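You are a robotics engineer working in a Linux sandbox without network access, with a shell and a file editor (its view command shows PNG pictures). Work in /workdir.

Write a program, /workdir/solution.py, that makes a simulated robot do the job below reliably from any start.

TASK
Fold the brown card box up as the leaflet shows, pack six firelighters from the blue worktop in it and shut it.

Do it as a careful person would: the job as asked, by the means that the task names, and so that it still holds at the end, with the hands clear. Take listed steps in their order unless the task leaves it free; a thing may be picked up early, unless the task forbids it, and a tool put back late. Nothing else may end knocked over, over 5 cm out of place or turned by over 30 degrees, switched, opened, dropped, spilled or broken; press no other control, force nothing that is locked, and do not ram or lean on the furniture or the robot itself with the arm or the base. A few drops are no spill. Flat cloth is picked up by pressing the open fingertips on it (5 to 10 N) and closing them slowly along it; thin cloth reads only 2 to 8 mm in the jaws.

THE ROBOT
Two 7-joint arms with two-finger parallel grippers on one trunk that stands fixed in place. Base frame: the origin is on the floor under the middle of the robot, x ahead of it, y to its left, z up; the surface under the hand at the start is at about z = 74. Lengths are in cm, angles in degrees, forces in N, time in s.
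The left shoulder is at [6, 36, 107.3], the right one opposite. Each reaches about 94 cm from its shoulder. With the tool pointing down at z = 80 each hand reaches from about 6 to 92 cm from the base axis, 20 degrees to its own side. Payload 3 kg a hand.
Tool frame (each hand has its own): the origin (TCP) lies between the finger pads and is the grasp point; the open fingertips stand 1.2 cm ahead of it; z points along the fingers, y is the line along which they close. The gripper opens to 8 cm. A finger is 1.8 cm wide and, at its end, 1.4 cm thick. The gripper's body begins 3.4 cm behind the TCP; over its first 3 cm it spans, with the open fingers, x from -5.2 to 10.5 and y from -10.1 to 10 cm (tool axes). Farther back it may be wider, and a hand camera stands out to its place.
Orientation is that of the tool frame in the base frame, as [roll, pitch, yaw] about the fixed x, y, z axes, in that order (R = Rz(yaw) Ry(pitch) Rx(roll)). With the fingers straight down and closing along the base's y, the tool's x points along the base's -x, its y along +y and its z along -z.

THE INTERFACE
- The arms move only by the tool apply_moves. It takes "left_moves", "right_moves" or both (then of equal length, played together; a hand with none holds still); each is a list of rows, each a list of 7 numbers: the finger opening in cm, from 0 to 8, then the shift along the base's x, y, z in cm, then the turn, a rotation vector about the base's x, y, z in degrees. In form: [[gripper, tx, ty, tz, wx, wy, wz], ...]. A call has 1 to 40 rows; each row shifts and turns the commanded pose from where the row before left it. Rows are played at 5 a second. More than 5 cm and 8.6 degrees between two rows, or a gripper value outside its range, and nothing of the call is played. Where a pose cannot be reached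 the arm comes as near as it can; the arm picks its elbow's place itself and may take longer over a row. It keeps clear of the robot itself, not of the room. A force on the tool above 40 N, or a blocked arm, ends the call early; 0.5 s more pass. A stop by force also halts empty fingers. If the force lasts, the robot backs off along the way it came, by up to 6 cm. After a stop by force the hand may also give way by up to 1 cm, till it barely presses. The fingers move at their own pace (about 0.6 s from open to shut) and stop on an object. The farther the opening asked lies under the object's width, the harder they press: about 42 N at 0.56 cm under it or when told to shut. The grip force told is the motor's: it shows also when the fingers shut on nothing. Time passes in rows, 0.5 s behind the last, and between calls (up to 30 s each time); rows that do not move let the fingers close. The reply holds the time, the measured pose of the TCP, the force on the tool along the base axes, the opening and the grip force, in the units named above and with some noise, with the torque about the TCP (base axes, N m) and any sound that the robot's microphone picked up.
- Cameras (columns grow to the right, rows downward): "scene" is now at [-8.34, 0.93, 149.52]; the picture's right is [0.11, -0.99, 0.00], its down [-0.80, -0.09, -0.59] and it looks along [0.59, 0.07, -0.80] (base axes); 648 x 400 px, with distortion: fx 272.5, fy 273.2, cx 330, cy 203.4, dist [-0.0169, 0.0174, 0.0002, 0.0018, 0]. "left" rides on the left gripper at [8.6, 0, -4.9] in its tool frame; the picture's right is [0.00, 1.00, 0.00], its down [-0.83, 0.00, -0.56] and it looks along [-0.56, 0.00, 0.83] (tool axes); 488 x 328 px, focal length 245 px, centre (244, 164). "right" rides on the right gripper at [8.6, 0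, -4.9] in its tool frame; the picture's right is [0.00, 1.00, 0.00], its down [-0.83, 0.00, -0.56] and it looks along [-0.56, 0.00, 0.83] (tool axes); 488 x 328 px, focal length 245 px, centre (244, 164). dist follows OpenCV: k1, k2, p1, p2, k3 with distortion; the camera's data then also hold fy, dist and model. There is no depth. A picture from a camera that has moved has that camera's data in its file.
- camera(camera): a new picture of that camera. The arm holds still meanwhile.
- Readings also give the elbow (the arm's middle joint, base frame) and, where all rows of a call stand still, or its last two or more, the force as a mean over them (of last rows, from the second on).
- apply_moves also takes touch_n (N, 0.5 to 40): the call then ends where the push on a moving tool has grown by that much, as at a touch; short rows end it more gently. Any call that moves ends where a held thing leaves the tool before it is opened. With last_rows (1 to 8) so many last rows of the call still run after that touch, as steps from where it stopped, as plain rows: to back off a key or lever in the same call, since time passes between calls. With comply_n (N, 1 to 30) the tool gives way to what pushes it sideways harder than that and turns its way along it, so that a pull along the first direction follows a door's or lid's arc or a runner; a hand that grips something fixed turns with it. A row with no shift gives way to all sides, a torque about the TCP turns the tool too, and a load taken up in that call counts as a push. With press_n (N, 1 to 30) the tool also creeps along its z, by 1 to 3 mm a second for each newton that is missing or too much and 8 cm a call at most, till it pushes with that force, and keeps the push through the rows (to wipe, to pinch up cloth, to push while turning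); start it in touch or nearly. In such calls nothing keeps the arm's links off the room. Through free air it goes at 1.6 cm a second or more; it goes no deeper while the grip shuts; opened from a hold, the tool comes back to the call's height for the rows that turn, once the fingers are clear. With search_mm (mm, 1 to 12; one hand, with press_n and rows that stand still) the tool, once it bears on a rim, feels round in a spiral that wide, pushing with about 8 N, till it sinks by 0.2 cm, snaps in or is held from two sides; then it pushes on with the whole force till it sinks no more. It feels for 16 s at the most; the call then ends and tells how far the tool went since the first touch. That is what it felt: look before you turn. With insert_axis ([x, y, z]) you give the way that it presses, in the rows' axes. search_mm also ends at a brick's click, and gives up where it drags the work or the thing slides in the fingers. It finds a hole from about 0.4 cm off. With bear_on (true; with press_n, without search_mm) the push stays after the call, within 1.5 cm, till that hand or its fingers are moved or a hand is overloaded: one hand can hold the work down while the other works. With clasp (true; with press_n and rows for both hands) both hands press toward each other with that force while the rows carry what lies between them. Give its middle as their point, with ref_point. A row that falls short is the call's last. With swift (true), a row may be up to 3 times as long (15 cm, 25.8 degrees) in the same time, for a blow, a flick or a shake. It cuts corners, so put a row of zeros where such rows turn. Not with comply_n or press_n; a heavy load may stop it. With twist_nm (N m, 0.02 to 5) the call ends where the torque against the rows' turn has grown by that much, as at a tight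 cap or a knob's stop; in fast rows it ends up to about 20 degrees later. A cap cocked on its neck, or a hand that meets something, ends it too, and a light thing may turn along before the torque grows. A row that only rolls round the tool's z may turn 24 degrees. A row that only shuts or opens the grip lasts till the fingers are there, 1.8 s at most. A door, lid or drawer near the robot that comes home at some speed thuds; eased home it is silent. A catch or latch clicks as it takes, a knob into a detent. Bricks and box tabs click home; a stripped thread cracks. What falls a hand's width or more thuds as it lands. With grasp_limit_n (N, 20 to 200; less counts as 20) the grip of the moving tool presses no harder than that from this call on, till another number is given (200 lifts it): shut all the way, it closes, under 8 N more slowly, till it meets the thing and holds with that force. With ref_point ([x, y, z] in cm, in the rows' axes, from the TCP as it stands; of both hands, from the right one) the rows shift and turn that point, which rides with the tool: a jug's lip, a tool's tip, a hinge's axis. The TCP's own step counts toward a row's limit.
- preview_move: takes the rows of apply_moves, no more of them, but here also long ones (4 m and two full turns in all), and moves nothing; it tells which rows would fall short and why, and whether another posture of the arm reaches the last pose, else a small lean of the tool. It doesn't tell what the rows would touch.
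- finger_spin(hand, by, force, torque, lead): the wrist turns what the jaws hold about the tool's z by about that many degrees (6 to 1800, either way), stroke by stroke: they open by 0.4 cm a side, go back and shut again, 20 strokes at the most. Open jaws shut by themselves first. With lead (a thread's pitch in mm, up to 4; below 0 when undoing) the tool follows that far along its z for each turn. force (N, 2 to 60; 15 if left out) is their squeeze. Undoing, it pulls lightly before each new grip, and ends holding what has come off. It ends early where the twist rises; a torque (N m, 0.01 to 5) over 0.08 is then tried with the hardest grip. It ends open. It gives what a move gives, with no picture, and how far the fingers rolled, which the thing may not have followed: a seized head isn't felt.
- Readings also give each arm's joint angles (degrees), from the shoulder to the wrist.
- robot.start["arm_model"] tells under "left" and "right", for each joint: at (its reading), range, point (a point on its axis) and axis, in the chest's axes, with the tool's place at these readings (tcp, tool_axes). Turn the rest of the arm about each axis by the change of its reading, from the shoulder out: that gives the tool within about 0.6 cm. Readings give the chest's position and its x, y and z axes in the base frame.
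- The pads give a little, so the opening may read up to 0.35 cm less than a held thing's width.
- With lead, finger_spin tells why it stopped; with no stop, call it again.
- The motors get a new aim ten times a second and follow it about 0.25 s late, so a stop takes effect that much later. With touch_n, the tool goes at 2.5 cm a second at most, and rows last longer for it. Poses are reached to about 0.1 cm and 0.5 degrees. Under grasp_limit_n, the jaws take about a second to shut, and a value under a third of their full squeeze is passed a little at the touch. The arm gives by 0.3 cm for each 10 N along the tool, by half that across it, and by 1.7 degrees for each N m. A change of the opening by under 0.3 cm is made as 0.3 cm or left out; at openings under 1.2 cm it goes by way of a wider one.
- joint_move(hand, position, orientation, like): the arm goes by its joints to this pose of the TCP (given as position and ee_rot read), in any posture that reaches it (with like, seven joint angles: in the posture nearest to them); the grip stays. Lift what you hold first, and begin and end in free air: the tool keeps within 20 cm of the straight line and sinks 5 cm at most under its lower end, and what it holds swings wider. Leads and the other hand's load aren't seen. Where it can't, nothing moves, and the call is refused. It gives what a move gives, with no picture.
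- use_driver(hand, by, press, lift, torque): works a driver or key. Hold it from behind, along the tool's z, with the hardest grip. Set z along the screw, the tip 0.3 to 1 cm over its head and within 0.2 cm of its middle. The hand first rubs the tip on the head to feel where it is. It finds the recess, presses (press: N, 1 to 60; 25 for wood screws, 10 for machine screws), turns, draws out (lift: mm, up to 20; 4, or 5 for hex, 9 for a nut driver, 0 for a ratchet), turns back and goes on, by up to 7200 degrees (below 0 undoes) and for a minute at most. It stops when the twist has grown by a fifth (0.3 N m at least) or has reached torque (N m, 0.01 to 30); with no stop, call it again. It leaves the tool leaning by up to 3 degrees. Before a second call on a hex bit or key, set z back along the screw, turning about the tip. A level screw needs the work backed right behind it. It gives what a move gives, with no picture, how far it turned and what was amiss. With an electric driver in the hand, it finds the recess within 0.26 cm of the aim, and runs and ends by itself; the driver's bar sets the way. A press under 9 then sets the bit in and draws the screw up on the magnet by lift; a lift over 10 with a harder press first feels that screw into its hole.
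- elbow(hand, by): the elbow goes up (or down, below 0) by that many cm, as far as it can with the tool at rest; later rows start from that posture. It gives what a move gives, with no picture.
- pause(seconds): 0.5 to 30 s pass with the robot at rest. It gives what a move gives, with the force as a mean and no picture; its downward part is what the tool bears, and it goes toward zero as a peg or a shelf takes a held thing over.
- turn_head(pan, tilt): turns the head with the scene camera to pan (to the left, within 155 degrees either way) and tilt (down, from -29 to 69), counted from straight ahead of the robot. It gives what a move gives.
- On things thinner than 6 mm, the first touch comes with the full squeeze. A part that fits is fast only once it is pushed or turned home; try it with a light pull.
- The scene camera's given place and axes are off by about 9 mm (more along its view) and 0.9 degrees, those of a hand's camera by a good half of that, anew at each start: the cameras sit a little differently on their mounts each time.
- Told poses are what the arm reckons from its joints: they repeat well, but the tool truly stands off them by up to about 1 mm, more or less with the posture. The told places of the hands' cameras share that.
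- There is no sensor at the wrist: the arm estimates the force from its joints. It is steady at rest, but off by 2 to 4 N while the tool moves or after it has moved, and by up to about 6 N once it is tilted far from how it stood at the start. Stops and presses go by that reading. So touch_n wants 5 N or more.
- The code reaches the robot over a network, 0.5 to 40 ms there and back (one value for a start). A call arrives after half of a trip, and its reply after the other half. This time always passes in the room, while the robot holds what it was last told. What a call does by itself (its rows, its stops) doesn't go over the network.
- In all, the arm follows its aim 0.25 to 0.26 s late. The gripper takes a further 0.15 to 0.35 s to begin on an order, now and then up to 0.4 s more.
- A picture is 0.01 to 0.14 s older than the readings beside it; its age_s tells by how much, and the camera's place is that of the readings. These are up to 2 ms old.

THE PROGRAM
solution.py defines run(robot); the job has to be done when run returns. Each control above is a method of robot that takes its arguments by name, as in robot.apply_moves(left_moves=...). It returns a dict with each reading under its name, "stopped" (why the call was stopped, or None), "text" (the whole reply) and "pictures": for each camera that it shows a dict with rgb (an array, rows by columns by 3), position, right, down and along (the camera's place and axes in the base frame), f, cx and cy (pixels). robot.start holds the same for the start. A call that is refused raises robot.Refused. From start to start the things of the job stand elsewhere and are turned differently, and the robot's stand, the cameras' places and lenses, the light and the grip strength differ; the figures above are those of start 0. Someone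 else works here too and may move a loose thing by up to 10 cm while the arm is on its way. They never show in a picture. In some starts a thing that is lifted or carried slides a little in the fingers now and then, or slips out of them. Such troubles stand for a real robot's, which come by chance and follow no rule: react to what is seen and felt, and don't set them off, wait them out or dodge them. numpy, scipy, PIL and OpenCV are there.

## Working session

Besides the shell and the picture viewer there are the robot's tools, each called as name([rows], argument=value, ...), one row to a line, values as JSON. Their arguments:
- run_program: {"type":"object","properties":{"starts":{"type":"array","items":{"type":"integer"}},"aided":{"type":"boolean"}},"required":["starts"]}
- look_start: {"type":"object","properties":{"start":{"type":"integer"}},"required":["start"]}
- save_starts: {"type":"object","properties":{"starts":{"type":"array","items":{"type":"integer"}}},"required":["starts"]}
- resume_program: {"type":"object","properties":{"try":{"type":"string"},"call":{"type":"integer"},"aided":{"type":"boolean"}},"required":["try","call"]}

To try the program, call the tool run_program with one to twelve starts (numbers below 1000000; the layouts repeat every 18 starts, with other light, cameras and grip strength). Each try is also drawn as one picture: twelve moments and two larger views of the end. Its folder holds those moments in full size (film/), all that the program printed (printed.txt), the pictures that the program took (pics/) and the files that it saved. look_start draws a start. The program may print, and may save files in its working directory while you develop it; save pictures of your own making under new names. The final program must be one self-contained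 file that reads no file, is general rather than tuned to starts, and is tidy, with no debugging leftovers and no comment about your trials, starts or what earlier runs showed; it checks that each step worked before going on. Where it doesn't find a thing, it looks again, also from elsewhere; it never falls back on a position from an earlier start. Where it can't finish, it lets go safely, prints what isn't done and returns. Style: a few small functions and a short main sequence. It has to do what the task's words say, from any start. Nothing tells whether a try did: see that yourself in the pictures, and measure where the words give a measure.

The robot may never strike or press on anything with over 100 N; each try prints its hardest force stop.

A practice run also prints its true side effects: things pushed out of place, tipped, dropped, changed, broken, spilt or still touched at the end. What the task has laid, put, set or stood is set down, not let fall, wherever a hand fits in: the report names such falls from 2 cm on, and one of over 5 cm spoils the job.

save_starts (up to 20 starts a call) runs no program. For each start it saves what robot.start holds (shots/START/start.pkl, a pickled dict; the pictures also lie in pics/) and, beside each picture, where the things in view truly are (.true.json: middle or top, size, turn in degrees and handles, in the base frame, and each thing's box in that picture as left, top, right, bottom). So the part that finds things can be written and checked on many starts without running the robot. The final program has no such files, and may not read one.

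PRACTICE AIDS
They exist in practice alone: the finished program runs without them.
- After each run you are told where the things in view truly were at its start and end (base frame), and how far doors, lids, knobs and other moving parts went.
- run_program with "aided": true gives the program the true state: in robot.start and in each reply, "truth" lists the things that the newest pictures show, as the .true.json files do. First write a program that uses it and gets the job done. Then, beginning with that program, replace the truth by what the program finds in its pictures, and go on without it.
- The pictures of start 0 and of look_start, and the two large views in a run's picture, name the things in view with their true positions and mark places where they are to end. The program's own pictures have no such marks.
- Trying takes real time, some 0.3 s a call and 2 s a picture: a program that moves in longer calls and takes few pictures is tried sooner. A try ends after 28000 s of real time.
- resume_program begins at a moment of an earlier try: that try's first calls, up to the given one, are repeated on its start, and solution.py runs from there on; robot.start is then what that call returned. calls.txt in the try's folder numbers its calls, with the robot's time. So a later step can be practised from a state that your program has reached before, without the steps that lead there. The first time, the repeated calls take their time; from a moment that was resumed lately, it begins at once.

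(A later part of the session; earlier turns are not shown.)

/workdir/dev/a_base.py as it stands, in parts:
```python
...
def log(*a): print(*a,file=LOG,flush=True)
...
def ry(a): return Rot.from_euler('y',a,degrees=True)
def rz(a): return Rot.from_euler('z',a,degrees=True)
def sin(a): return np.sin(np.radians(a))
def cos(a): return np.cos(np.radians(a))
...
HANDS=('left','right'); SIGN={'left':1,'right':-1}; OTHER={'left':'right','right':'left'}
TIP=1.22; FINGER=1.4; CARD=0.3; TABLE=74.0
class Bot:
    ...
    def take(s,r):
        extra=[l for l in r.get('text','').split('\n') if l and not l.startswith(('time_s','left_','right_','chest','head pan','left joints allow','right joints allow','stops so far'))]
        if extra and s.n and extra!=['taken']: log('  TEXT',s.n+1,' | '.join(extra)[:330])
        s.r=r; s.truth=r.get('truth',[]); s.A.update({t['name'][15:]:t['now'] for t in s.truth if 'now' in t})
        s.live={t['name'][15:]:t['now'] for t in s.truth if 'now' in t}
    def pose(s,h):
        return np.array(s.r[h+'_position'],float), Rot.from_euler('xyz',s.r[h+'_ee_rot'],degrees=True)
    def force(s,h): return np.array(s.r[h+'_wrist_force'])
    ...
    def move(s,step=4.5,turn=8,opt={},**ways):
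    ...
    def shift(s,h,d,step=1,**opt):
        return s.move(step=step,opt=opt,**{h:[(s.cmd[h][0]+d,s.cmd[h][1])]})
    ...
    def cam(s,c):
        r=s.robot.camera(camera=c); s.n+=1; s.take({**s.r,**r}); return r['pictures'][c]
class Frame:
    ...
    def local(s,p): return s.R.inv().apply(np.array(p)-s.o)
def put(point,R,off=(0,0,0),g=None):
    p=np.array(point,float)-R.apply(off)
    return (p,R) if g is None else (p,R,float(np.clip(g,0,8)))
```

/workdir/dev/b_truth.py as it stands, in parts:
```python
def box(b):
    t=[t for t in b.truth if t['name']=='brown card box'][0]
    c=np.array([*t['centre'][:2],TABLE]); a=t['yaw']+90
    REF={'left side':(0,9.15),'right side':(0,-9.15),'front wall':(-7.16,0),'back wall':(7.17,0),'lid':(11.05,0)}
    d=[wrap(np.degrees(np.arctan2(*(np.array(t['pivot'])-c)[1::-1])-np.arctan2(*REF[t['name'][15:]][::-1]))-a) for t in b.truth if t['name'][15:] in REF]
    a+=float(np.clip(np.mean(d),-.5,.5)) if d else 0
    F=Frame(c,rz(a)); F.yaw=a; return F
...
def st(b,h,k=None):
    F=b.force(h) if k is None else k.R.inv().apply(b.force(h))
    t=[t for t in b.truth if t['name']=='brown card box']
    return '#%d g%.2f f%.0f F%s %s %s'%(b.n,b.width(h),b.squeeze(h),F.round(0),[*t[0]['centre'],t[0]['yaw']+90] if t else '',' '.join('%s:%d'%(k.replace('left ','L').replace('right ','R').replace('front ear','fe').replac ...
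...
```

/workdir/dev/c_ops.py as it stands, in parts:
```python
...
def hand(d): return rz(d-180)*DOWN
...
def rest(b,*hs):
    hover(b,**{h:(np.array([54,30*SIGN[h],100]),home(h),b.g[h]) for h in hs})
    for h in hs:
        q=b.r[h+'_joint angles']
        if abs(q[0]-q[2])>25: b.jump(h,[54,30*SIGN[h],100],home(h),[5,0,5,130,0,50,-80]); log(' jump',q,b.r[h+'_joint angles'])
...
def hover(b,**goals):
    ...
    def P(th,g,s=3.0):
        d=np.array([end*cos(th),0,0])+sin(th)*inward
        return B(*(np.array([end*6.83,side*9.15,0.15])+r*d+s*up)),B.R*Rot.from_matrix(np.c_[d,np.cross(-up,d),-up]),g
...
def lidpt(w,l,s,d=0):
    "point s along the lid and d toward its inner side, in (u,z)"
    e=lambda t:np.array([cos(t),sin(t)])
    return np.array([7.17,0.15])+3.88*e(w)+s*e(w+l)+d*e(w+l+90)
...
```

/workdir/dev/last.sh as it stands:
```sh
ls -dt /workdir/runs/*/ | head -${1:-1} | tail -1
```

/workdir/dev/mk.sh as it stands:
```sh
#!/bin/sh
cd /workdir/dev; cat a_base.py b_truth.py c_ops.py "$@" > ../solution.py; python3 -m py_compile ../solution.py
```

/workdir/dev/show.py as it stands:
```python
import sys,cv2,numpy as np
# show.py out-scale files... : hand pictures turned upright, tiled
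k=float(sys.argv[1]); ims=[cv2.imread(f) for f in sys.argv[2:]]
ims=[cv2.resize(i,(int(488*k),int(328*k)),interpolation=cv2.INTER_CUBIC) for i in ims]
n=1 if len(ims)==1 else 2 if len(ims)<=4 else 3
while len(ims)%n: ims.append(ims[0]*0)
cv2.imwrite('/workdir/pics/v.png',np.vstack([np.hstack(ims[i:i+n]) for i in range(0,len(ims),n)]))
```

```bash
cd /workdir; sed -n 526,534p runs/054_start1/calls.txt; cat > dev/e32.py <<'EOF'
def flappt(w,l,f,r):
    e=lambda t:np.array([cos(t),sin(t)])
    return lidpt(w,l,13.34)+r*e(w+l+f)+0.15*e(w+l+f-90)
def run(robot):
    b=Bot(robot); b.edge=22.6; b.clear=96; b.mute=['front','inner','top','side','wing']; h,o='right','left'
    B=Frame([44.58,6.08,74],rz(269.4)); B.yaw=269.4
    F=lambda q,lean,off=0:put(B(q[0],0,q[1]),B.R*ry(-lean)*hand(0),[0.88,0,TIP+off],0)
    T=lambda l,f,lean,off=0:F(flappt(90,l,f,1.8),lean,off)
    for l,f,lean in ((66,80,45),(67,84,40),(68,88,35),(68.5,90,30),(69,92,30),(69.5,94,30),(70,96,30),(70.5,98,30),(71,100,30),(72,102,30),(73,104,30)):
        b.move(step=0.1,turn=2,**{o:[T(l,f,lean)]})
        p,R=b.pose(o); q=B.local(p+R.apply([.88,0,TIP]))[[0,2]]; A=b.A; w,l_,f_=A['back wall'],A['lid'],A['lid flap']
        d=q-lidpt(w,l_,13.34); t=w+l_+f_
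        log('  tuck',l,f,st(b,o,B),np.array([d@[cos(t),sin(t)],d@[sin(t),-cos(t)]]),[x['centre'] for x in b.truth if 'flap' in x['name']])
        if f in (88,96): b.cam('scene'); b.cam('right')
EOF
dev/mk.sh e32.py; grep -c . runs/054_start1/calls.txt
```

```text
526 1616.0 s apply_moves
527 1619.5 s apply_moves
528 1620.9 s apply_moves
529 1622.2 s apply_moves
530 1623.5 s apply_moves
531 1624.6 s apply_moves
532 1625.7 s apply_moves
533 1627.0 s apply_moves
534 1628.1 s apply_moves
551
```

resume_program(try="runs/054_start1", call=528, aided=true)

```text
start 1: the program ran to its end; ended at 1632 s after 15 calls; force stops 0; side effects: fl box back is still touched; fl box lid is still touched; picture: runs/055_start1/film.png
truly, at the start (base frame, cm): brown card box middle [46.3, -0.4, 74.1], turned -125.0 degrees; firelighter middle [37.2, 35.0, 75.3], turned -6.0 degrees; brown card box inside top [46.5, -0.5, 74.3], turned -125.0 degrees; firelighter middle [37.4, 24.2, 75.3], turned -78.0 degrees; firelighter middle [58.5, -30.3, 75.3], turned 84.0 degrees; firelighter middle [50.2, -28.5, 75.3], turned 168.0 degrees; firelighter middle [32.3, -26.0, 75.3], turned 84.0 degrees; firelighter middle [45.2, 28.1, 75.3], turned 3.0 degrees; brown card box right lid wing middle [55.3, -19.0, 74.1], turned to 0.0 degrees (shut 90.0, open 0.0); brown card box right back ear middle [47.4, -14.6, 74.1], turned to 0.0 degrees (shut 90.0, open 0.0); brown card box left front ear middle [45.0, 14.0, 74.1], turned to 0.0 degrees (shut 90.0, open 0.0); brown card box left side middle [52.7, 8.8, 74.1], turned to 0.0 degrees (shut 90.0, open 0.0); brown card box lid middle [60.9, -10.5, 74.1], turned to 0.0 degrees (shut 90.0, open 0.0); brown card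 box lid flap middle [67.6, -15.1, 74.1], turned to 0.0 degrees (shut 90.0, open 0.0); brown card box left back ear middle [60.1, 3.6, 74.1], turned to 0.0 degrees (shut 90.0, open 0.0); brown card box back wall middle [53.8, -5.6, 74.1], turned to -0.0 degrees (shut 90.0, open 0.0)
truly, at the end (base frame, cm): brown card box middle [44.5, 7.4, 74.1], turned 179.0 degrees; firelighter middle [49.6, 4.6, 75.6], turned -7.0 degrees; brown card box inside top [44.5, 7.2, 74.3], turned 179.0 degrees; firelighter middle [39.2, 4.6, 75.6], turned 1.0 degrees; firelighter middle [44.7, 4.5, 75.6], turned -77.0 degrees; firelighter middle [49.8, 9.5, 75.6], turned 84.0 degrees; firelighter middle [39.6, 9.5, 75.6], turned 168.0 degrees; firelighter middle [44.6, 9.6, 75.6], turned 84.0 degrees; brown card box back wall middle [44.4, -0.7, 75.9], turned to 61.3 degrees (shut 90.0, open 0.0); brown card box wall top middle [44.6, 14.3, 78.1], turned to 89.1 degrees (shut 90.0, open 0.0); brown card box inner wall middle [44.6, 13.9, 76.1], turned to 89.9 degrees (shut 90.0, open 0.0); brown card box front wall middle [44.6, 14.6, 76.1], turned to 89.2 degrees (shut 90.0, open 0.0); brown card box lid middle [44.4, -0.4, 84.1], turned to 39.4 degrees (shut 90.0, open 0.0); brown card box right lid wing middle [35.8, 1.2, 84.1], turned to 93.5 degrees (shut 90.0, open 0.0); brown card box right side middle [35.3, 7.6, 76.1], turned to 88.8 degrees (shut 90.0, open 0.0); brown card box left side middle [53.7, 7.3, 76.1], turned to 88.9 degrees (shut 90.0, open 0.0)
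truly, parts that move: brown card box right lid wing turns from 90 (shut) to 0 (open) degrees: 0 at the start, 0 to 93.5 on the way, 93.5 at the end; brown card box right back ear turns from 90 (shut) to 0 (open) degrees: 0 at the start, 0 to 89.6 on the way, 89.3 at the end; brown card box left front ear turns from 90 (shut) to 0 (open) degrees: 0 at the start, 0 to 0 on the way, 0 at the end; brown card box left side turns from 90 (shut) to 0 (open) degrees: 0 at the start, 0 to 89 on the way, 88.9 at the end; brown card box lid turns from 90 (shut) to 0 (open) degrees: 0 at the start, 0 to 70.1 on the way, 39.4 at the end; brown card box lid flap turns from 90 (shut) to 0 (open) degrees: 0 at the start, 0 to 88.5 on the way, 68.4 at the end; brown card box left back ear turns from 90 (shut) to 0 (open) degrees: 0 at the start, 0 to 89.6 on the way, 89.3 at the end; brown card box back wall turns from 90 (shut) to 0 (open) degrees: -0 at the start, -0 to 90.7 on the way, 61.3 at the end
```

```bash
cd /workdir; d=$(dev/last.sh); cat $d/log.txt | cut -c1-220; ls $d/pics | tail -8; python3 dev/show.py 1.5 $(ls $d/pics/*.png | tail -4)
```

```text
  tuck 66 80 #1 g0.00 f6 F[-1.  2.  1.] [44.6, 6.0, 74.1, 269.0] back:88 Lbe:89 lid:67 lid flap:79 Rbe:89 [2.15 0.11] [[44.6, 11.6, 82.5]]
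  tuck 67 84 #2 g0.00 f6 F[-0.  2.  1.] [44.6, 6.0, 74.1, 269.0] back:88 Lbe:89 lid:68 lid flap:82 Rbe:89 [2.19 0.12] [[44.6, 11.6, 82.2]]
  tuck 68 88 #3 g0.00 f6 F[-1.  1.  0.] [44.6, 6.0, 74.1, 269.0] back:88 Lbe:89 lid:69 lid flap:85 Rbe:89 [2.17 0.1 ] [[44.6, 11.6, 82.0]]
  tuck 68.5 90 #6 g0.00 f7 F[-2.  1.  2.] [44.6, 6.0, 74.1, 269.0] back:87 lid:70 lid flap:87 [2.17 0.08] [[44.6, 11.6, 81.8]]
  tuck 69 92 #7 g0.00 f6 F[-3.  2.  1.] [44.5, 6.0, 74.1, 270.0] back:87 lid:70 lid flap:88 [2.2  0.08] [[44.6, 11.6, 81.7]]
  tuck 69.5 94 #8 g0.00 f5 F[-0.  1. -1.] [44.5, 7.4, 74.1, 269.0] back:62 lid:39 lid flap:70 [ 10.55 -11.71] [[44.4, 2.3, 90.9]]
  tuck 70 96 #9 g0.00 f6 F[-0.  2. -1.] [44.5, 7.4, 74.1, 269.0] back:62 lid:39 lid flap:68 [ 10.29 -11.96] [[44.4, 2.4, 90.9]]
  tuck 70.5 98 #12 g0.00 f6 F[-1.  2. -0.] [44.5, 7.4, 74.1, 269.0] back:62 lid:39 [ 10.27 -12.16] []
  tuck 71 100 #13 g0.00 f6 F[-0.  1.  0.] [44.5, 7.4, 74.1, 269.0] back:61 lid:39 [ 10.15 -12.25] []
  tuck 72 102 #14 g0.00 f6 F[-0.  1.  0.] [44.5, 7.4, 74.1, 269.0] back:61 lid:39 [ 10.14 -12.47] []
  tuck 73 104 #15 g0.00 f6 F[0. 2. 1.] [44.5, 7.4, 74.1, 269.0] back:61 lid:39 [ 10.07 -12.75] []
604_scene.json
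604_scene.png
605_right.json
605_right.png
610_scene.json
610_scene.png
611_right.json
611_right.png
```

View /workdir/pics/v.png

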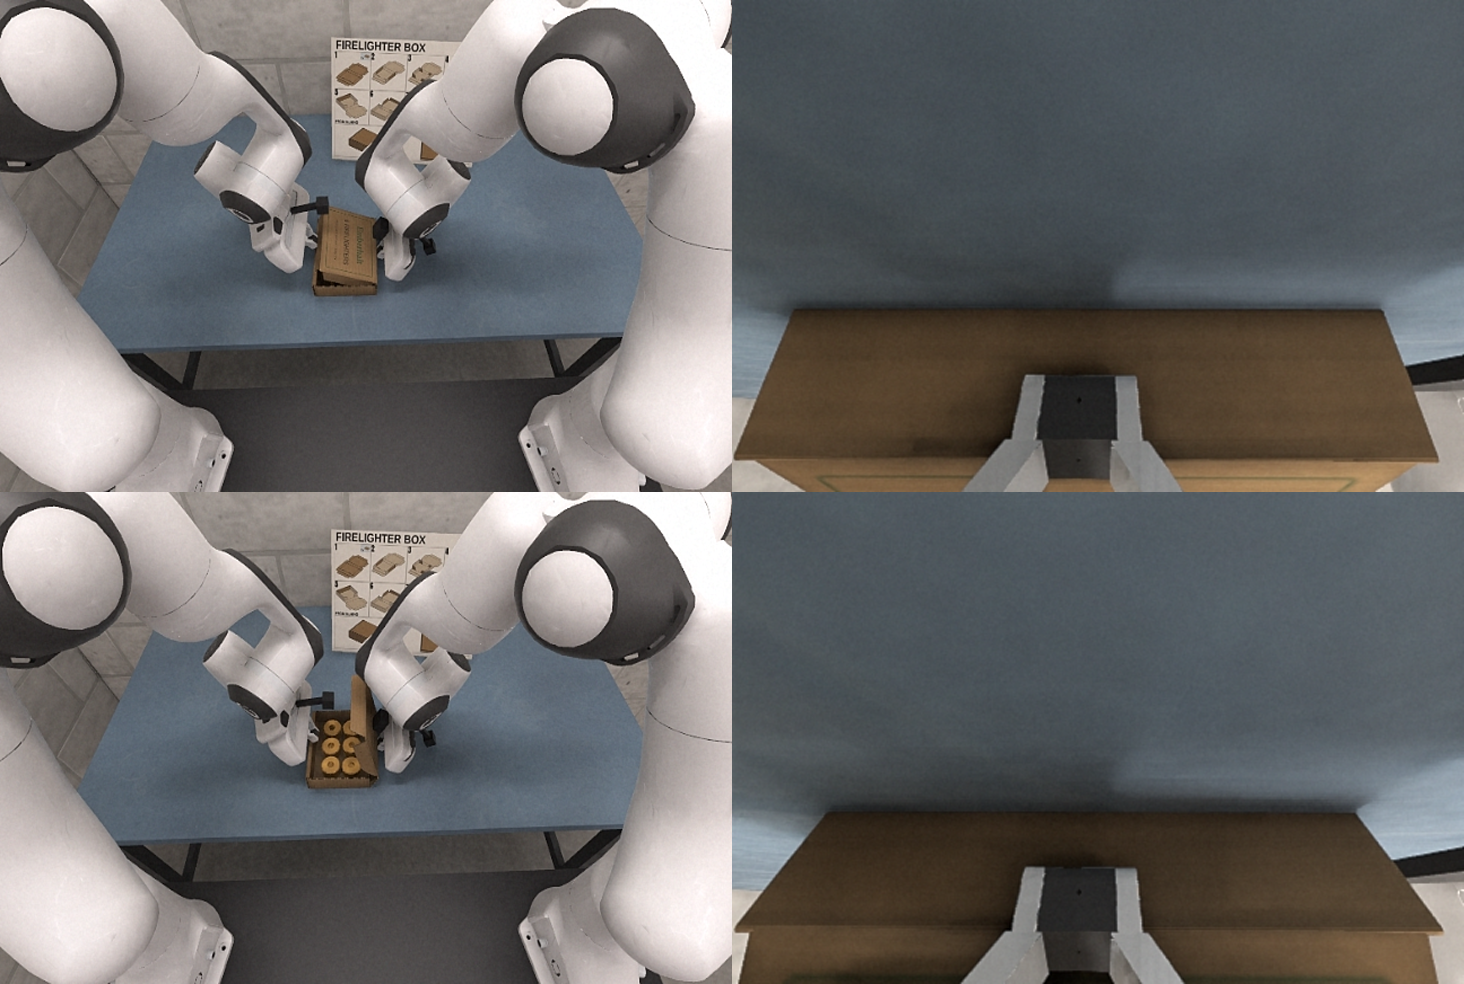

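```bash
cd /workdir; cat > dev/e33.py <<'EOF'
def flappt(w,l,f,r):
    e=lambda t:np.array([cos(t),sin(t)])
    return lidpt(w,l,13.34)+r*e(w+l+f)+0.15*e(w+l+f-90)
def run(robot):
    b=Bot(robot); b.edge=22.6; b.clear=96; b.mute=['front','inner','top','side','wing']; h,o='right','left'
    B=Frame([44.58,6.08,74],rz(269.4)); B.yaw=269.4
    F=lambda q,lean,off=0:put(B(q[0],0,q[1]),B.R*ry(-lean)*hand(0),[0.88,0,TIP+off],0)
    T=lambda l,f,lean,r=2.0:F(flappt(90,l,f,r),lean)
    g=6.0
    V=lambda l,du=0,dz=0:put(B(7.35+du,0,3+dz),B.R*ry(101-l)*hand(90),[0,g/2,TIP],g)
    log(B.local(V(64)[0]))
    b.move(step=2,**{h:[(b.pose(h)[0]+B.R.apply([8,0,6]),b.pose(h)[1]),V(62,6,6),V(62,1.5,1)]}); log('  near',st(b,o,B))
    b.move(step=0.4,**{h:[V(62,0.7,0),V(64)]}); log('  V',st(b,h,B))
    for l,f,lean in ((67,82,48),(70,92,45),(73,102,42),(76,103,40),(79,102,38),(82,101,36)):
        b.move(step=0.25,turn=2,**{o:[T(l,f,lean,min(2,2-(l-76)*0.17))],h:[V(l)]}); log('  tuck',l,f,st(b,o,B),B.R.inv().apply(b.force(h)).round())
    b.cam('scene')
    b.shift(o,B.R.apply([-2,0,0.6]),step=0.25); log('  let',st(b,o,B))
    b.shift(o,B.R.apply([-8,0,6]),step=3)
    for l in (86,90,93):
        b.move(step=0.25,turn=2,**{h:[V(l)]}); log('  down',l,st(b,h,B))
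    b.take(b.robot.pause(seconds=8))
    b.move(step=0.3,**{h:[V(93,0.6,1)]}); log('  off',st(b,h,B)); b.shift(h,[0,0,12],step=2); log('  off',st(b,o,B))
    rest(b,*HANDS); b.cam('scene'); b.mute=[]; log(st(b,'left'))
    for i in range(3): b.take(b.robot.pause(seconds=30)); b.cam('scene'); log(b.live)
    B=box(b); hover(b,right=(B(20,0,16),B.R*ry(10)*hand(0),8)); b.cam('right'); log(b.live)
EOF
dev/mk.sh e33.py
```

```text
(no output)
```

resume_program(try="runs/054_start1", call=527, aided=true)

```text
start 1: the program ran to its end; ended at 1754 s after 28 calls; force stops 0; side effects: none; picture: runs/056_start1/film.png
truly, at the start (base frame, cm): brown card box middle [46.3, -0.4, 74.1], turned -125.0 degrees; firelighter middle [37.2, 35.0, 75.3], turned -6.0 degrees; brown card box inside top [46.5, -0.5, 74.3], turned -125.0 degrees; firelighter middle [37.4, 24.2, 75.3], turned -78.0 degrees; firelighter middle [58.5, -30.3, 75.3], turned 84.0 degrees; firelighter middle [50.2, -28.5, 75.3], turned 168.0 degrees; firelighter middle [32.3, -26.0, 75.3], turned 84.0 degrees; firelighter middle [45.2, 28.1, 75.3], turned 3.0 degrees; brown card box right lid wing middle [55.3, -19.0, 74.1], turned to 0.0 degrees (shut 90.0, open 0.0); brown card box right back ear middle [47.4, -14.6, 74.1], turned to 0.0 degrees (shut 90.0, open 0.0); brown card box left front ear middle [45.0, 14.0, 74.1], turned to 0.0 degrees (shut 90.0, open 0.0); brown card box left side middle [52.7, 8.8, 74.1], turned to 0.0 degrees (shut 90.0, open 0.0); brown card box lid middle [60.9, -10.5, 74.1], turned to 0.0 degrees (shut 90.0, open 0.0); brown card box lid flap middle [67.6, -15.1, 74.1], turned to 0.0 degrees (shut 90.0, open 0.0); brown card box left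 back ear middle [60.1, 3.6, 74.1], turned to 0.0 degrees (shut 90.0, open 0.0); brown card box back wall middle [53.8, -5.6, 74.1], turned to -0.0 degrees (shut 90.0, open 0.0)
truly, at the end (base frame, cm): brown card box middle [44.6, 6.1, 74.1], turned 179.0 degrees; brown card box inside top [44.6, 6.0, 74.3], turned 179.0 degrees; brown card box back wall middle [44.5, -1.1, 76.1], turned to 87.0 degrees (shut 90.0, open 0.0); brown card box lid middle [44.6, 5.4, 77.7], turned to 95.6 degrees (shut 90.0, open 0.0); brown card box right lid wing middle [36.0, 5.7, 76.3], turned to 93.1 degrees (shut 90.0, open 0.0); brown card box left side middle [53.8, 6.0, 76.1], turned to 89.6 degrees (shut 90.0, open 0.0); brown card box right side middle [35.5, 6.2, 76.1], turned to 89.6 degrees (shut 90.0, open 0.0); brown card box wall top middle [44.7, 13.0, 78.1], turned to 89.1 degrees (shut 90.0, open 0.0); brown card box inner wall middle [44.7, 12.6, 76.1], turned to 89.9 degrees (shut 90.0, open 0.0); brown card box front wall middle [44.7, 13.3, 76.1], turned to 89.2 degrees (shut 90.0, open 0.0); leaflet middle [86.1, -11.1, 87.3], turned -97.0 degrees
truly, parts that move: brown card box right lid wing turns from 90 (shut) to 0 (open) degrees: 0 at the start, 0 to 93.5 on the way, 93.1 at the end; brown card box right back ear turns from 90 (shut) to 0 (open) degrees: 0 at the start, 0 to 90.2 on the way, 89.3 at the end; brown card box left front ear turns from 90 (shut) to 0 (open) degrees: 0 at the start, 0 to 0 on the way, 0 at the end; brown card box left side turns from 90 (shut) to 0 (open) degrees: 0 at the start, 0 to 89.6 on the way, 89.6 at the end; brown card box lid turns from 90 (shut) to 0 (open) degrees: 0 at the start, 0 to 95.6 on the way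, 95.6 at the end; brown card box lid flap turns from 90 (shut) to 0 (open) degrees: 0 at the start, 0 to 94.7 on the way, 83.8 at the end; brown card box left back ear turns from 90 (shut) to 0 (open) degrees: 0 at the start, 0 to 90.2 on the way, 89.3 at the end; brown card box back wall turns from 90 (shut) to 0 (open) degrees: -0 at the start, -0 to 90.7 on the way, 87 at the end
```

```bash
cd /workdir; d=$(dev/last.sh); cat $d/log.txt | cut -c1-220; python3 dev/show.py 1.5 $(ls $d/pics/*.png | tail -6 | sed -n '1p;2p;5p;6p')
```

```text
[ 5.69 -0.    5.78]
  near #1 g0.00 f6 F[0. 2. 1.] [44.6, 6.0, 74.1, 269.0] back:89 Lbe:89 lid:63 lid flap:80 Rbe:89
  V #2 g6.02 f0 F[ 3. -2.  2.] [44.6, 6.0, 74.1, 269.0] back:90 Lbe:90 lid:61 lid flap:81 Rbe:90
  tuck 67 82 #3 g0.00 f6 F[-3.  2.  0.] [44.6, 6.1, 74.1, 269.0] back:90 Lbe:90 lid:65 lid flap:85 Rbe:90 [ 2. -1.  2.]
  tuck 70 92 #4 g0.00 f6 F[-2.  1.  0.] [44.6, 6.0, 74.1, 269.0] back:89 Lbe:89 lid:71 lid flap:89 Rbe:89 [ 2. -2.  1.]
  tuck 73 102 #5 g0.00 f6 F[-4.  1.  0.] [44.7, 6.0, 74.1, 269.0] back:87 Lbe:89 lid:77 lid flap:92 Rbe:89 [ 1. -1.  1.]
  tuck 76 103 #6 g0.00 f6 F[-3.  1.  0.] [44.7, 6.0, 74.1, 269.0] back:87 Lbe:89 lid:80 lid flap:95 Rbe:89 [ 2. -1.  1.]
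  tuck 79 102 #7 g0.00 f6 F[-3. -0. -1.] [44.6, 6.0, 74.1, 269.0] back:87 Lbe:89 lid:83 lid flap:92 Rbe:89 [ 4. -1.  2.]
  tuck 82 101 #8 g0.00 f6 F[-1.  1.  4.] [44.6, 6.0, 74.1, 269.0] back:88 Lbe:89 lid:84 lid flap:92 Rbe:89 [ 4. -1.  4.]
  let #10 g0.00 f6 F[1. 1. 0.] [44.6, 6.0, 74.1, 269.0] back:88 Lbe:89 lid:84 lid flap:92 Rbe:89
  down 86 #12 g6.02 f0 F[1. 0. 4.] [44.6, 6.1, 74.1, 269.0] back:86 Lbe:89 lid:90 lid flap:88 Rbe:89
  down 90 #13 g6.02 f0 F[ 0. -1.  4.] [44.6, 6.1, 74.1, 269.0] back:87 Lbe:90 lid:93 lid flap:86 Rbe:90
  down 93 #14 g6.04 f1 F[ 1. -1.  5.] [44.6, 6.1, 74.1, 269.0] back:88 Lbe:90 lid:94 lid flap:85 Rbe:90
  off #15 g6.02 f0 F[ 0. -1. -0.] [44.6, 6.1, 74.1, 269.0] back:87 Lbe:89 lid:96 lid flap:84 Rbe:89
  off #16 g0.00 f6 F[-1.  1. -1.] [44.6, 6.1, 74.1, 269.0] back:87 Lbe:89 lid:96 lid flap:84 Rbe:89
 jump [23.0, -5.8, -15.9, 136.2, -2.0, 49.4, -81.6] [11.8, -5.6, -4.7, 136.4, -0.6, 49.2, -82.5]
#19 g0.00 f6 F[0. 0. 0.] [44.6, 6.1, 74.1, 269.0] back:87 front:89 inner:90 Lbe:89 Lw:90 Lside:90 lid:96 lid flap:84 Rbe:89 Rw:93 Rside:90 wall top:89
{'wall top': 89.1, 'front wall': 89.2, 'inner wall': 89.9, 'lid flap': 83.8, 'left side': 89.6, 'left lid wing': 90.0, 'lid': 95.6, 'left back ear': 89.3, 'right lid wing': 93.1, 'right side': 89.6, 'back wall': 87.0, 'r
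{'wall top': 89.1, 'front wall': 89.2, 'inner wall': 89.9, 'lid flap': 83.8, 'left side': 89.6, 'left lid wing': 90.0, 'lid': 95.6, 'left back ear': 89.3, 'right lid wing': 93.1, 'right side': 89.6, 'back wall': 87.0, 'r
{'wall top': 89.1, 'front wall': 89.2, 'inner wall': 89.9, 'lid flap': 83.8, 'left side': 89.6, 'left lid wing': 90.0, 'lid': 95.6, 'left back ear': 89.3, 'right lid wing': 93.1, 'right side': 89.6, 'back wall': 87.0, 'r
{'back wall': 87.0, 'lid': 95.6, 'left side': 89.6, 'right side': 89.6, 'wall top': 89.1, 'inner wall': 89.9, 'front wall': 89.2}
```

```bash
cd /workdir
d=runs/056_start1; ls $d/pics | tail -12; python3 dev/show.py 1.3 $(ls $d/pics/*.png | tail -6 | sed -n '1p;2p;5p;6p')
```

```text
608_scene.json
608_scene.png
619_scene.json
619_scene.png
621_scene.json
621_scene.png
623_scene.json
623_scene.png
625_scene.json
625_scene.png
627_right.json
627_right.png
```

View /workdir/pics/v.png

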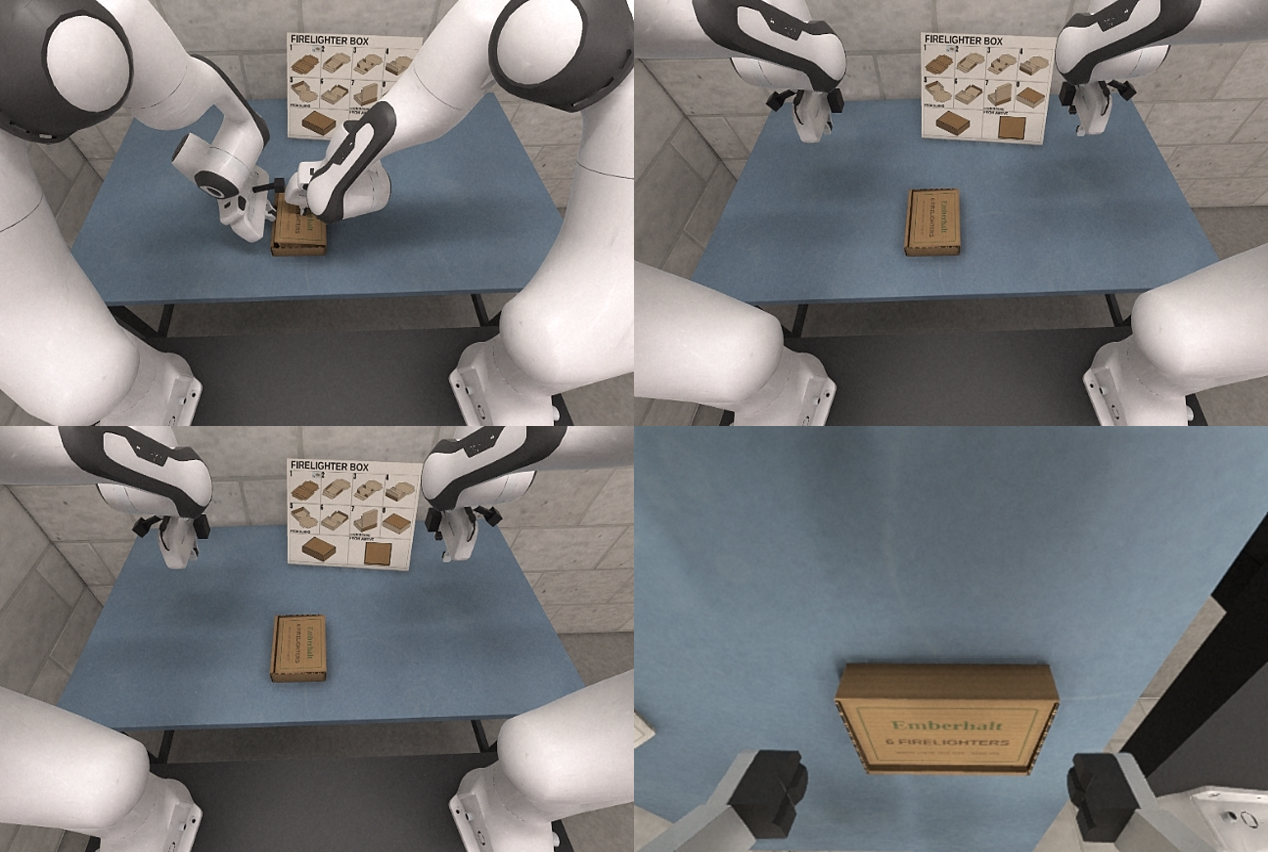

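```bash
cd /workdir; python3 - <<'EOF'
import json,pickle,numpy as np,cv2,glob
np.set_printoptions(precision=1,suppress=True,linewidth=200)
for s in range(18):
    T=json.load(open(glob.glob(f'shots/{s}/pics/*scene.true.json')[0]))
    T=T if isinstance(T,list) else T.get('things',T)
    b=[t for t in T if t['name']=='brown card box'][0]; L=[t for t in T if t['name']=='leaflet']
    F=np.array([t['centre'] for t in T if t['name']=='firelighter'])
    S=pickle.load(open(f'shots/{s}/start.pkl','rb')); P=S['pictures']['scene']
    im=P['rgb'].astype('f4'); R=np.array([P['right'],P['down'],P['along']])
    def prof(pts):
        uv=cv2.projectPoints((pts-P['position'])@R.T,np.zeros(3),np.zeros(3),np.array([[P['f'],0,P['cx']],[0,P['fy'],P['cy']],[0,0,1]]),np.array(P['dist'],float))[0][:,0].astype('f4')
        c=cv2.remap(im,uv[:,:1],uv[:,1:],1)[:,0]; bl=(c[:,2]-c[:,0])/(c.sum(1)+30); return (bl>0.7*np.percentile(bl,97))&(c.sum(1)>180)
    xs=np.arange(17,70,.1); e=[xs[np.argmax(prof(np.c_[xs,xs*0+y,xs*0+74]))] for y in (-24,-12,0,12,24)]
    ys=np.arange(-90,90,.2); m=prof(np.c_[ys*0+np.median(e)+25,ys,ys*0+74])
    print(s,b['centre'],b['yaw']+90,'edge',np.array(e),'y',ys[m][[0,-1]],'n',len(F),'|y|',abs(F[:,1]).min(),abs(F[:,1]).max(),'x-e',(F[:,0].min()-np.median(e)).round(),(F[:,0].max()-np.median(e)).round(),L and L[0]['centre'],set(t['name'] for t in T if 'box' not in t['name'])-{'firelighter','leaflet'})
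print([k for k in P if k!='rgb'], [k for k in S['pictures']['left'] if k!='rgb'], list(S))
EOF
```

```text
0 [46.7, -3.9, 74.1] 1.0 edge [25.  24.9 24.7 24.7 24.7] y [-71.2  70.4] n 6 |y| 21.3 34.0 x-e 16.0 31.0 [] set()
1 [46.3, -0.4, 74.1] -35.0 edge [22.4 22.4 22.5 22.6 22.6] y [-72.2  67.6] n 6 |y| 24.2 35.0 x-e 10.0 36.0 [] set()
2 [60.9, 5.2, 74.1] 18.0 edge [38.2 38.6 38.7 38.1 39.2] y [-69.2  66.4] n 6 |y| 19.5 30.8 x-e 13.0 38.0 [] set()
3 [49.4, -4.7, 74.1] 160.0 edge [28.6 28.8 67.8 50.5 29. ] y [-66.6  73.2] n 6 |y| 15.4 34.0 x-e 10.0 38.0 [] set()
4 [50.7, 4.7, 74.1] 20.0 edge [28.9 28.9 29.3 29.2 29.3] y [-54.2  81.6] n 6 |y| 16.5 43.0 x-e 12.0 36.0 [] set()
5 [49.6, 12.4, 74.1] -19.0 edge [30.4 30.5 30.6 30.7 31. ] y [-57.2  81.4] n 6 |y| 6.9 40.4 x-e 11.0 33.0 [] set()
6 [53.0, -2.3, 74.1] 19.0 edge [32.3 32.9 32.  32.1 32.3] y [-74.4  61.2] n 6 |y| 16.1 31.2 x-e 12.0 43.0 [] set()
7 [50.7, -0.8, 74.1] 1.0 edge [30.3 30.2 30.1 30.  29.8] y [-66.8  72.4] n 6 |y| 19.4 33.2 x-e 7.0 35.0 [] set()
8 [47.5, -12.0, 74.1] 4.0 edge [26.4 26.2 26.1 25.8 25.8] y [-81.6  60.4] n 6 |y| 7.3 41.0 x-e 11.0 30.0 [] set()
9 [48.0, -7.9, 74.1] -1.0 edge [24.9 25.  25.3 25.5 25.5] y [-81.4  56.4] n 6 |y| 11.0 40.5 x-e 9.0 28.0 [] set()
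10 [51.5, 1.6, 74.1] -11.0 edge [28.5 29.1 29.  29.1 29.4] y [-69.4  69.6] n 6 |y| 17.8 28.9 x-e 8.0 38.0 [] set()
11 [53.4, -3.1, 74.1] -4.0 edge [34.6 34.7 34.7 34.7 34.8] y [-72.8  66.8] n 6 |y| 16.4 39.9 x-e 17.0 32.0 [] set()
12 [56.1, 3.7, 74.1] -19.0 edge [32.9 32.8 32.8 32.8 32.8] y [-69.   69.6] n 6 |y| 17.1 36.0 x-e 11.0 44.0 [] set()
13 [41.6, 8.0, 74.1] -6.0 edge [26.7 26.5 26.4 26.3 26.3] y [-64.8  75.4] n 6 |y| 10.1 28.0 x-e 8.0 35.0 [88.8, 7.8, 87.3] set()
14 [52.7, -4.3, 74.1] 8.0 edge [28.9 28.9 28.9 28.9 29. ] y [-74.2  66. ] n 6 |y| 17.2 41.0 x-e 10.0 33.0 [] set()
15 [44.9, -5.6, 74.1] 17.0 edge [24.3 24.6 24.7 25.  25. ] y [-66.   73.4] n 6 |y| 22.6 34.7 x-e 8.0 33.0 [] set()
16 [50.8, 9.3, 74.1] -32.0 edge [28.9 29.  28.9 28.9 29. ] y [-64.8  72.4] n 6 |y| 18.1 39.1 x-e 8.0 32.0 [] set()
17 [46.2, 6.2, 74.1] -14.0 edge [30.  29.9 29.7 29.5 29.4] y [-64.2  74.4] n 6 |y| 16.8 35.3 x-e 8.0 38.0 [] set()
['position', 'right', 'down', 'along', 'f', 'cx', 'cy', 'fy', 'dist', 'model', 'age_s'] ['position', 'right', 'down', 'along', 'f', 'cx', 'cy', 'age_s'] ['stopped', 'text', 'time_s', 'left_position', 'left_ee_rot', 'left_wrist_force', 'left_moment', 'left_grip_width', 'left_finger_force', 'left_joint angles', 'left_elbow', 'right_position', 'right_ee_rot', 'right_wrist_force', 'right_moment', 'right_grip_width', 'right_finger_force', 'right_joint angles', 'right_elbow', 'chest position', 'chest axes', 'head pan, tilt', 'pictures', 'arm_model']
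```

```bash
mkdir -p /workdir/src; cd /workdir; cat > src/p1_motion.py <<'EOF'
"""Fold a roll-end card box, pack six firelighters in it and shut it.

Lengths are in cm and angles in degrees. The box has its own frame: the origin lies on
the worktop under the middle of its base, u runs toward the lid and v to the left.
"""
import cv2
import numpy as np
from scipy.optimize import least_squares
from scipy.spatial.transform import Rotation

TABLE = 74.0
TIP, FINGER, HALF_FINGER = 1.22, 1.4, 0.88   # tips ahead of the TCP, thickness, half width
HANDS = ("left", "right")
SIGN = {"left": 1, "right": -1}
OTHER = {"left": "right", "right": "left"}


class Failed(Exception):
    """A step did not go as it should."""


# ---------------------------------------------------------------- geometry

def sin(a):
    return np.sin(np.radians(a))


def cos(a):
    return np.cos(np.radians(a))


def unit(a):
    return np.array([cos(a), sin(a)])


def heading(d):
    return np.degrees(np.arctan2(d[1], d[0]))


def wrap(a):
    return (a + 180) % 360 - 180


def rx(a):
    return Rotation.from_euler("x", a, degrees=True)


def ry(a):
    return Rotation.from_euler("y", a, degrees=True)


def rz(a):
    return Rotation.from_euler("z", a, degrees=True)


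def down(azimuth):
    """Fingers straight down, with the hand's camera toward the azimuth."""
    return rz(azimuth - 180) * ry(180)


def put(point, turn, opening, part=(0, 0, 0)):
    """The pose that brings a part of the tool, given in tool axes, to a point."""
    return np.array(point, float) - turn.apply(part), turn, opening


def lean_and_azimuth(turn):
    z = turn.apply([0, 0, 1])
    axis = np.cross([0, 0, -1], z)
    size = np.linalg.norm(axis)
    lean = axis / max(size, 1e-9) * np.arctan2(size, -z[2])
    return lean, heading((Rotation.from_rotvec(-lean) * turn).apply([1, 0, 0]))


def from_shoulder(hand, point):
    return np.array([point[0] - 6, point[1] - 36 * SIGN[hand]])


def twist(hand, point, azimuth):
    """How far the wrist is wound up; it can go from about -5 to 280."""
    return (SIGN[hand] * (azimuth - heading(from_shoulder(hand, point))) + 42) % 360 - 42


class Frame:
    """An upright frame on the worktop."""

    def __init__(self, x, y, yaw):
        self.origin, self.yaw, self.turn = np.array([x, y, TABLE]), yaw, rz(yaw)

    def __call__(self, *point):
        return self.origin + self.turn.apply(point)


# ---------------------------------------------------------------- arms

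class Arms:
    """Moves the hands along ways: lists of (position, orientation, opening)."""

    def __init__(self, robot):
        self.robot, self.reply, self.heard = robot, robot.start, ""
        self.aim = {hand: (*self.pose(hand), 8.0) for hand in HANDS}

    def call(self, control, **arguments):
        self.reply = {**self.reply, **getattr(self.robot, control)(**arguments)}
        self.heard += "".join(line for line in self.reply["text"].splitlines() if "heard" in line)
        return self.reply

    def pose(self, hand):
        return (np.array(self.reply[hand + "_position"], float),
                Rotation.from_euler("xyz", self.reply[hand + "_ee_rot"], degrees=True))

    def force(self, hand):
        return np.array(self.reply[hand + "_wrist_force"])

    def width(self, hand):
        return self.reply[hand + "_grip_width"]

    def take_stock(self, *hands):
        """Go on from where the hands really are."""
        for hand in hands:
            self.aim[hand] = (*self.pose(hand), self.aim[hand][2])

    def rows(self, hand, way, step, turn):
        rows = []
        for goal in way:
            shift = goal[0] - self.aim[hand][0]
            spin = (goal[1] * self.aim[hand][1].inv()).as_rotvec(degrees=True)
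            n = int(max(np.linalg.norm(shift) / step, np.linalg.norm(spin) / turn) - 1e-6) + 1
            rows += [[float(x) for x in (goal[2], *shift / n, *spin / n)]] * n
            self.aim[hand] = goal
        return rows

    def move(self, ways, step=4.5, turn=8, **options):
        """Play the ways from the last aim on; tell why that stopped, if it did."""
        rows = {hand: self.rows(hand, way, step, turn) for hand, way in ways.items()}
        n = max(map(len, rows.values()))
        for hand, played in rows.items():
            played += [[played[-1][0], 0, 0, 0, 0, 0, 0]] * (n - len(played))
        for i in range(0, n, 40):
            moves = {hand + "_moves": played[i:i + 40] for hand, played in rows.items()}
            if self.call("apply_moves", **moves, **options)["stopped"]:
                self.take_stock(*HANDS)
                return self.reply["stopped"]
        return None

    def is_at(self, hand, goal, within):
        position, turn = self.pose(hand)
        return (np.linalg.norm(position - goal[0]) < within
                and np.degrees((turn * goal[1].inv()).magnitude()) < 5)

    def go(self, ways, step=4.5, turn=8):
        """Move through free air and make sure that the hands arrive."""
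        for _ in range(2):
            self.take_stock(*ways)
            self.move(ways, step, turn)
            if all(self.is_at(hand, way[-1], 0.6) for hand, way in ways.items()):
                return
            ways = {hand: way[-1:] for hand, way in ways.items()}
        raise Failed("a hand could not get to its place")

    def travel(self, goals, height=95):
        """Go up, across and down, winding the wrists the way they can go."""
        ways = {}
        for hand, goal in goals.items():
            start, turn = self.pose(hand)
            start[2] = max(start[2], height)
            end = np.array([*goal[0][:2], max(goal[0][2], height)])
            (lean0, azimuth0), (lean1, azimuth1) = lean_and_azimuth(turn), lean_and_azimuth(goal[1])
            twist0, twist1 = twist(hand, start, azimuth0), twist(hand, end, azimuth1)
            ways[hand] = [(start, turn, self.aim[hand][2])]
            for t in np.linspace(0, 1, 2 + int(abs(twist1 - twist0) / 60))[1:]:
                point = start + t * (end - start)
                azimuth = (heading(from_shoulder(hand, point))
                           + SIGN[hand] * (twist0 + t * (twist1 - twist0)))
                lean = Rotation.from_rotvec(lean0 + t * (lean1 - lean0))
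                ways[hand].append((point, lean * down(azimuth), goal[2]))
            ways[hand].append(goal)
        self.go(ways)

    def rest(self, *hands):
        """Take the hands aside and unwind arms whose posture has drifted."""
        homes = {hand: put([52, 40 * SIGN[hand], 101], down(90 * SIGN[hand]), 8) for hand in hands}
        self.travel(homes)
        for hand, (position, turn, _) in homes.items():
            joints = self.reply[hand + "_joint angles"]
            if abs(joints[0] - joints[2]) > 20:
                self.call("joint_move", hand=hand, position=position.tolist(),
                          orientation=turn.as_euler("xyz", degrees=True).tolist(),
                          like=[0, 0, 0, 130, 0, 50, -80])
                self.take_stock(hand)

    def grip(self, hand, opening, rows=2, **options):
        return self.move({hand: [(*self.aim[hand][:2], opening)] * rows}, **options)

    def shift(self, hand, by, step=3):
        position, turn, opening = self.aim[hand]
        return self.move({hand: [(position + by, turn, opening)]}, step)

    def wait(self, seconds):
        self.call("pause", seconds=seconds)

    def picture(self, camera):
        return self.call("camera", camera=camera)["pictures"][camera]

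EOF
cat > dev/c1.py <<'EOF'
import pickle
def aim_camera(target, azimuth, distance, tilt=0):
    turn = rz(azimuth) * ry(-tilt) * down(0)
    return put(np.array(target) - distance * turn.apply([-0.56, 0, 0.83]), turn, 8, [8.6, 0, -4.9])
def run(robot):
    a=Arms(robot); t=[t for t in robot.start['truth'] if t['name']=='brown card box'][0]
    M=Frame(*t['centre'][:2],t['yaw']+90)(6,0,0); out=[]
    a.rest(*HANDS); out.append(('scene',a.picture('scene')))
    for h in HANDS:
        for az,d,tilt in ((90,44,0),(45,38,10),(120,30,34),(185,38,0)):
            a.travel({h:aim_camera(M,az*SIGN[h],d,tilt)},height=90); out.append((h,a.picture(h)))
        a.rest(h)
    pickle.dump((out,robot.start['truth']),open('cal.pkl','wb'))
EOF
cat src/p1_motion.py dev/c1.py > solution.py
```

```text
(no output)
```

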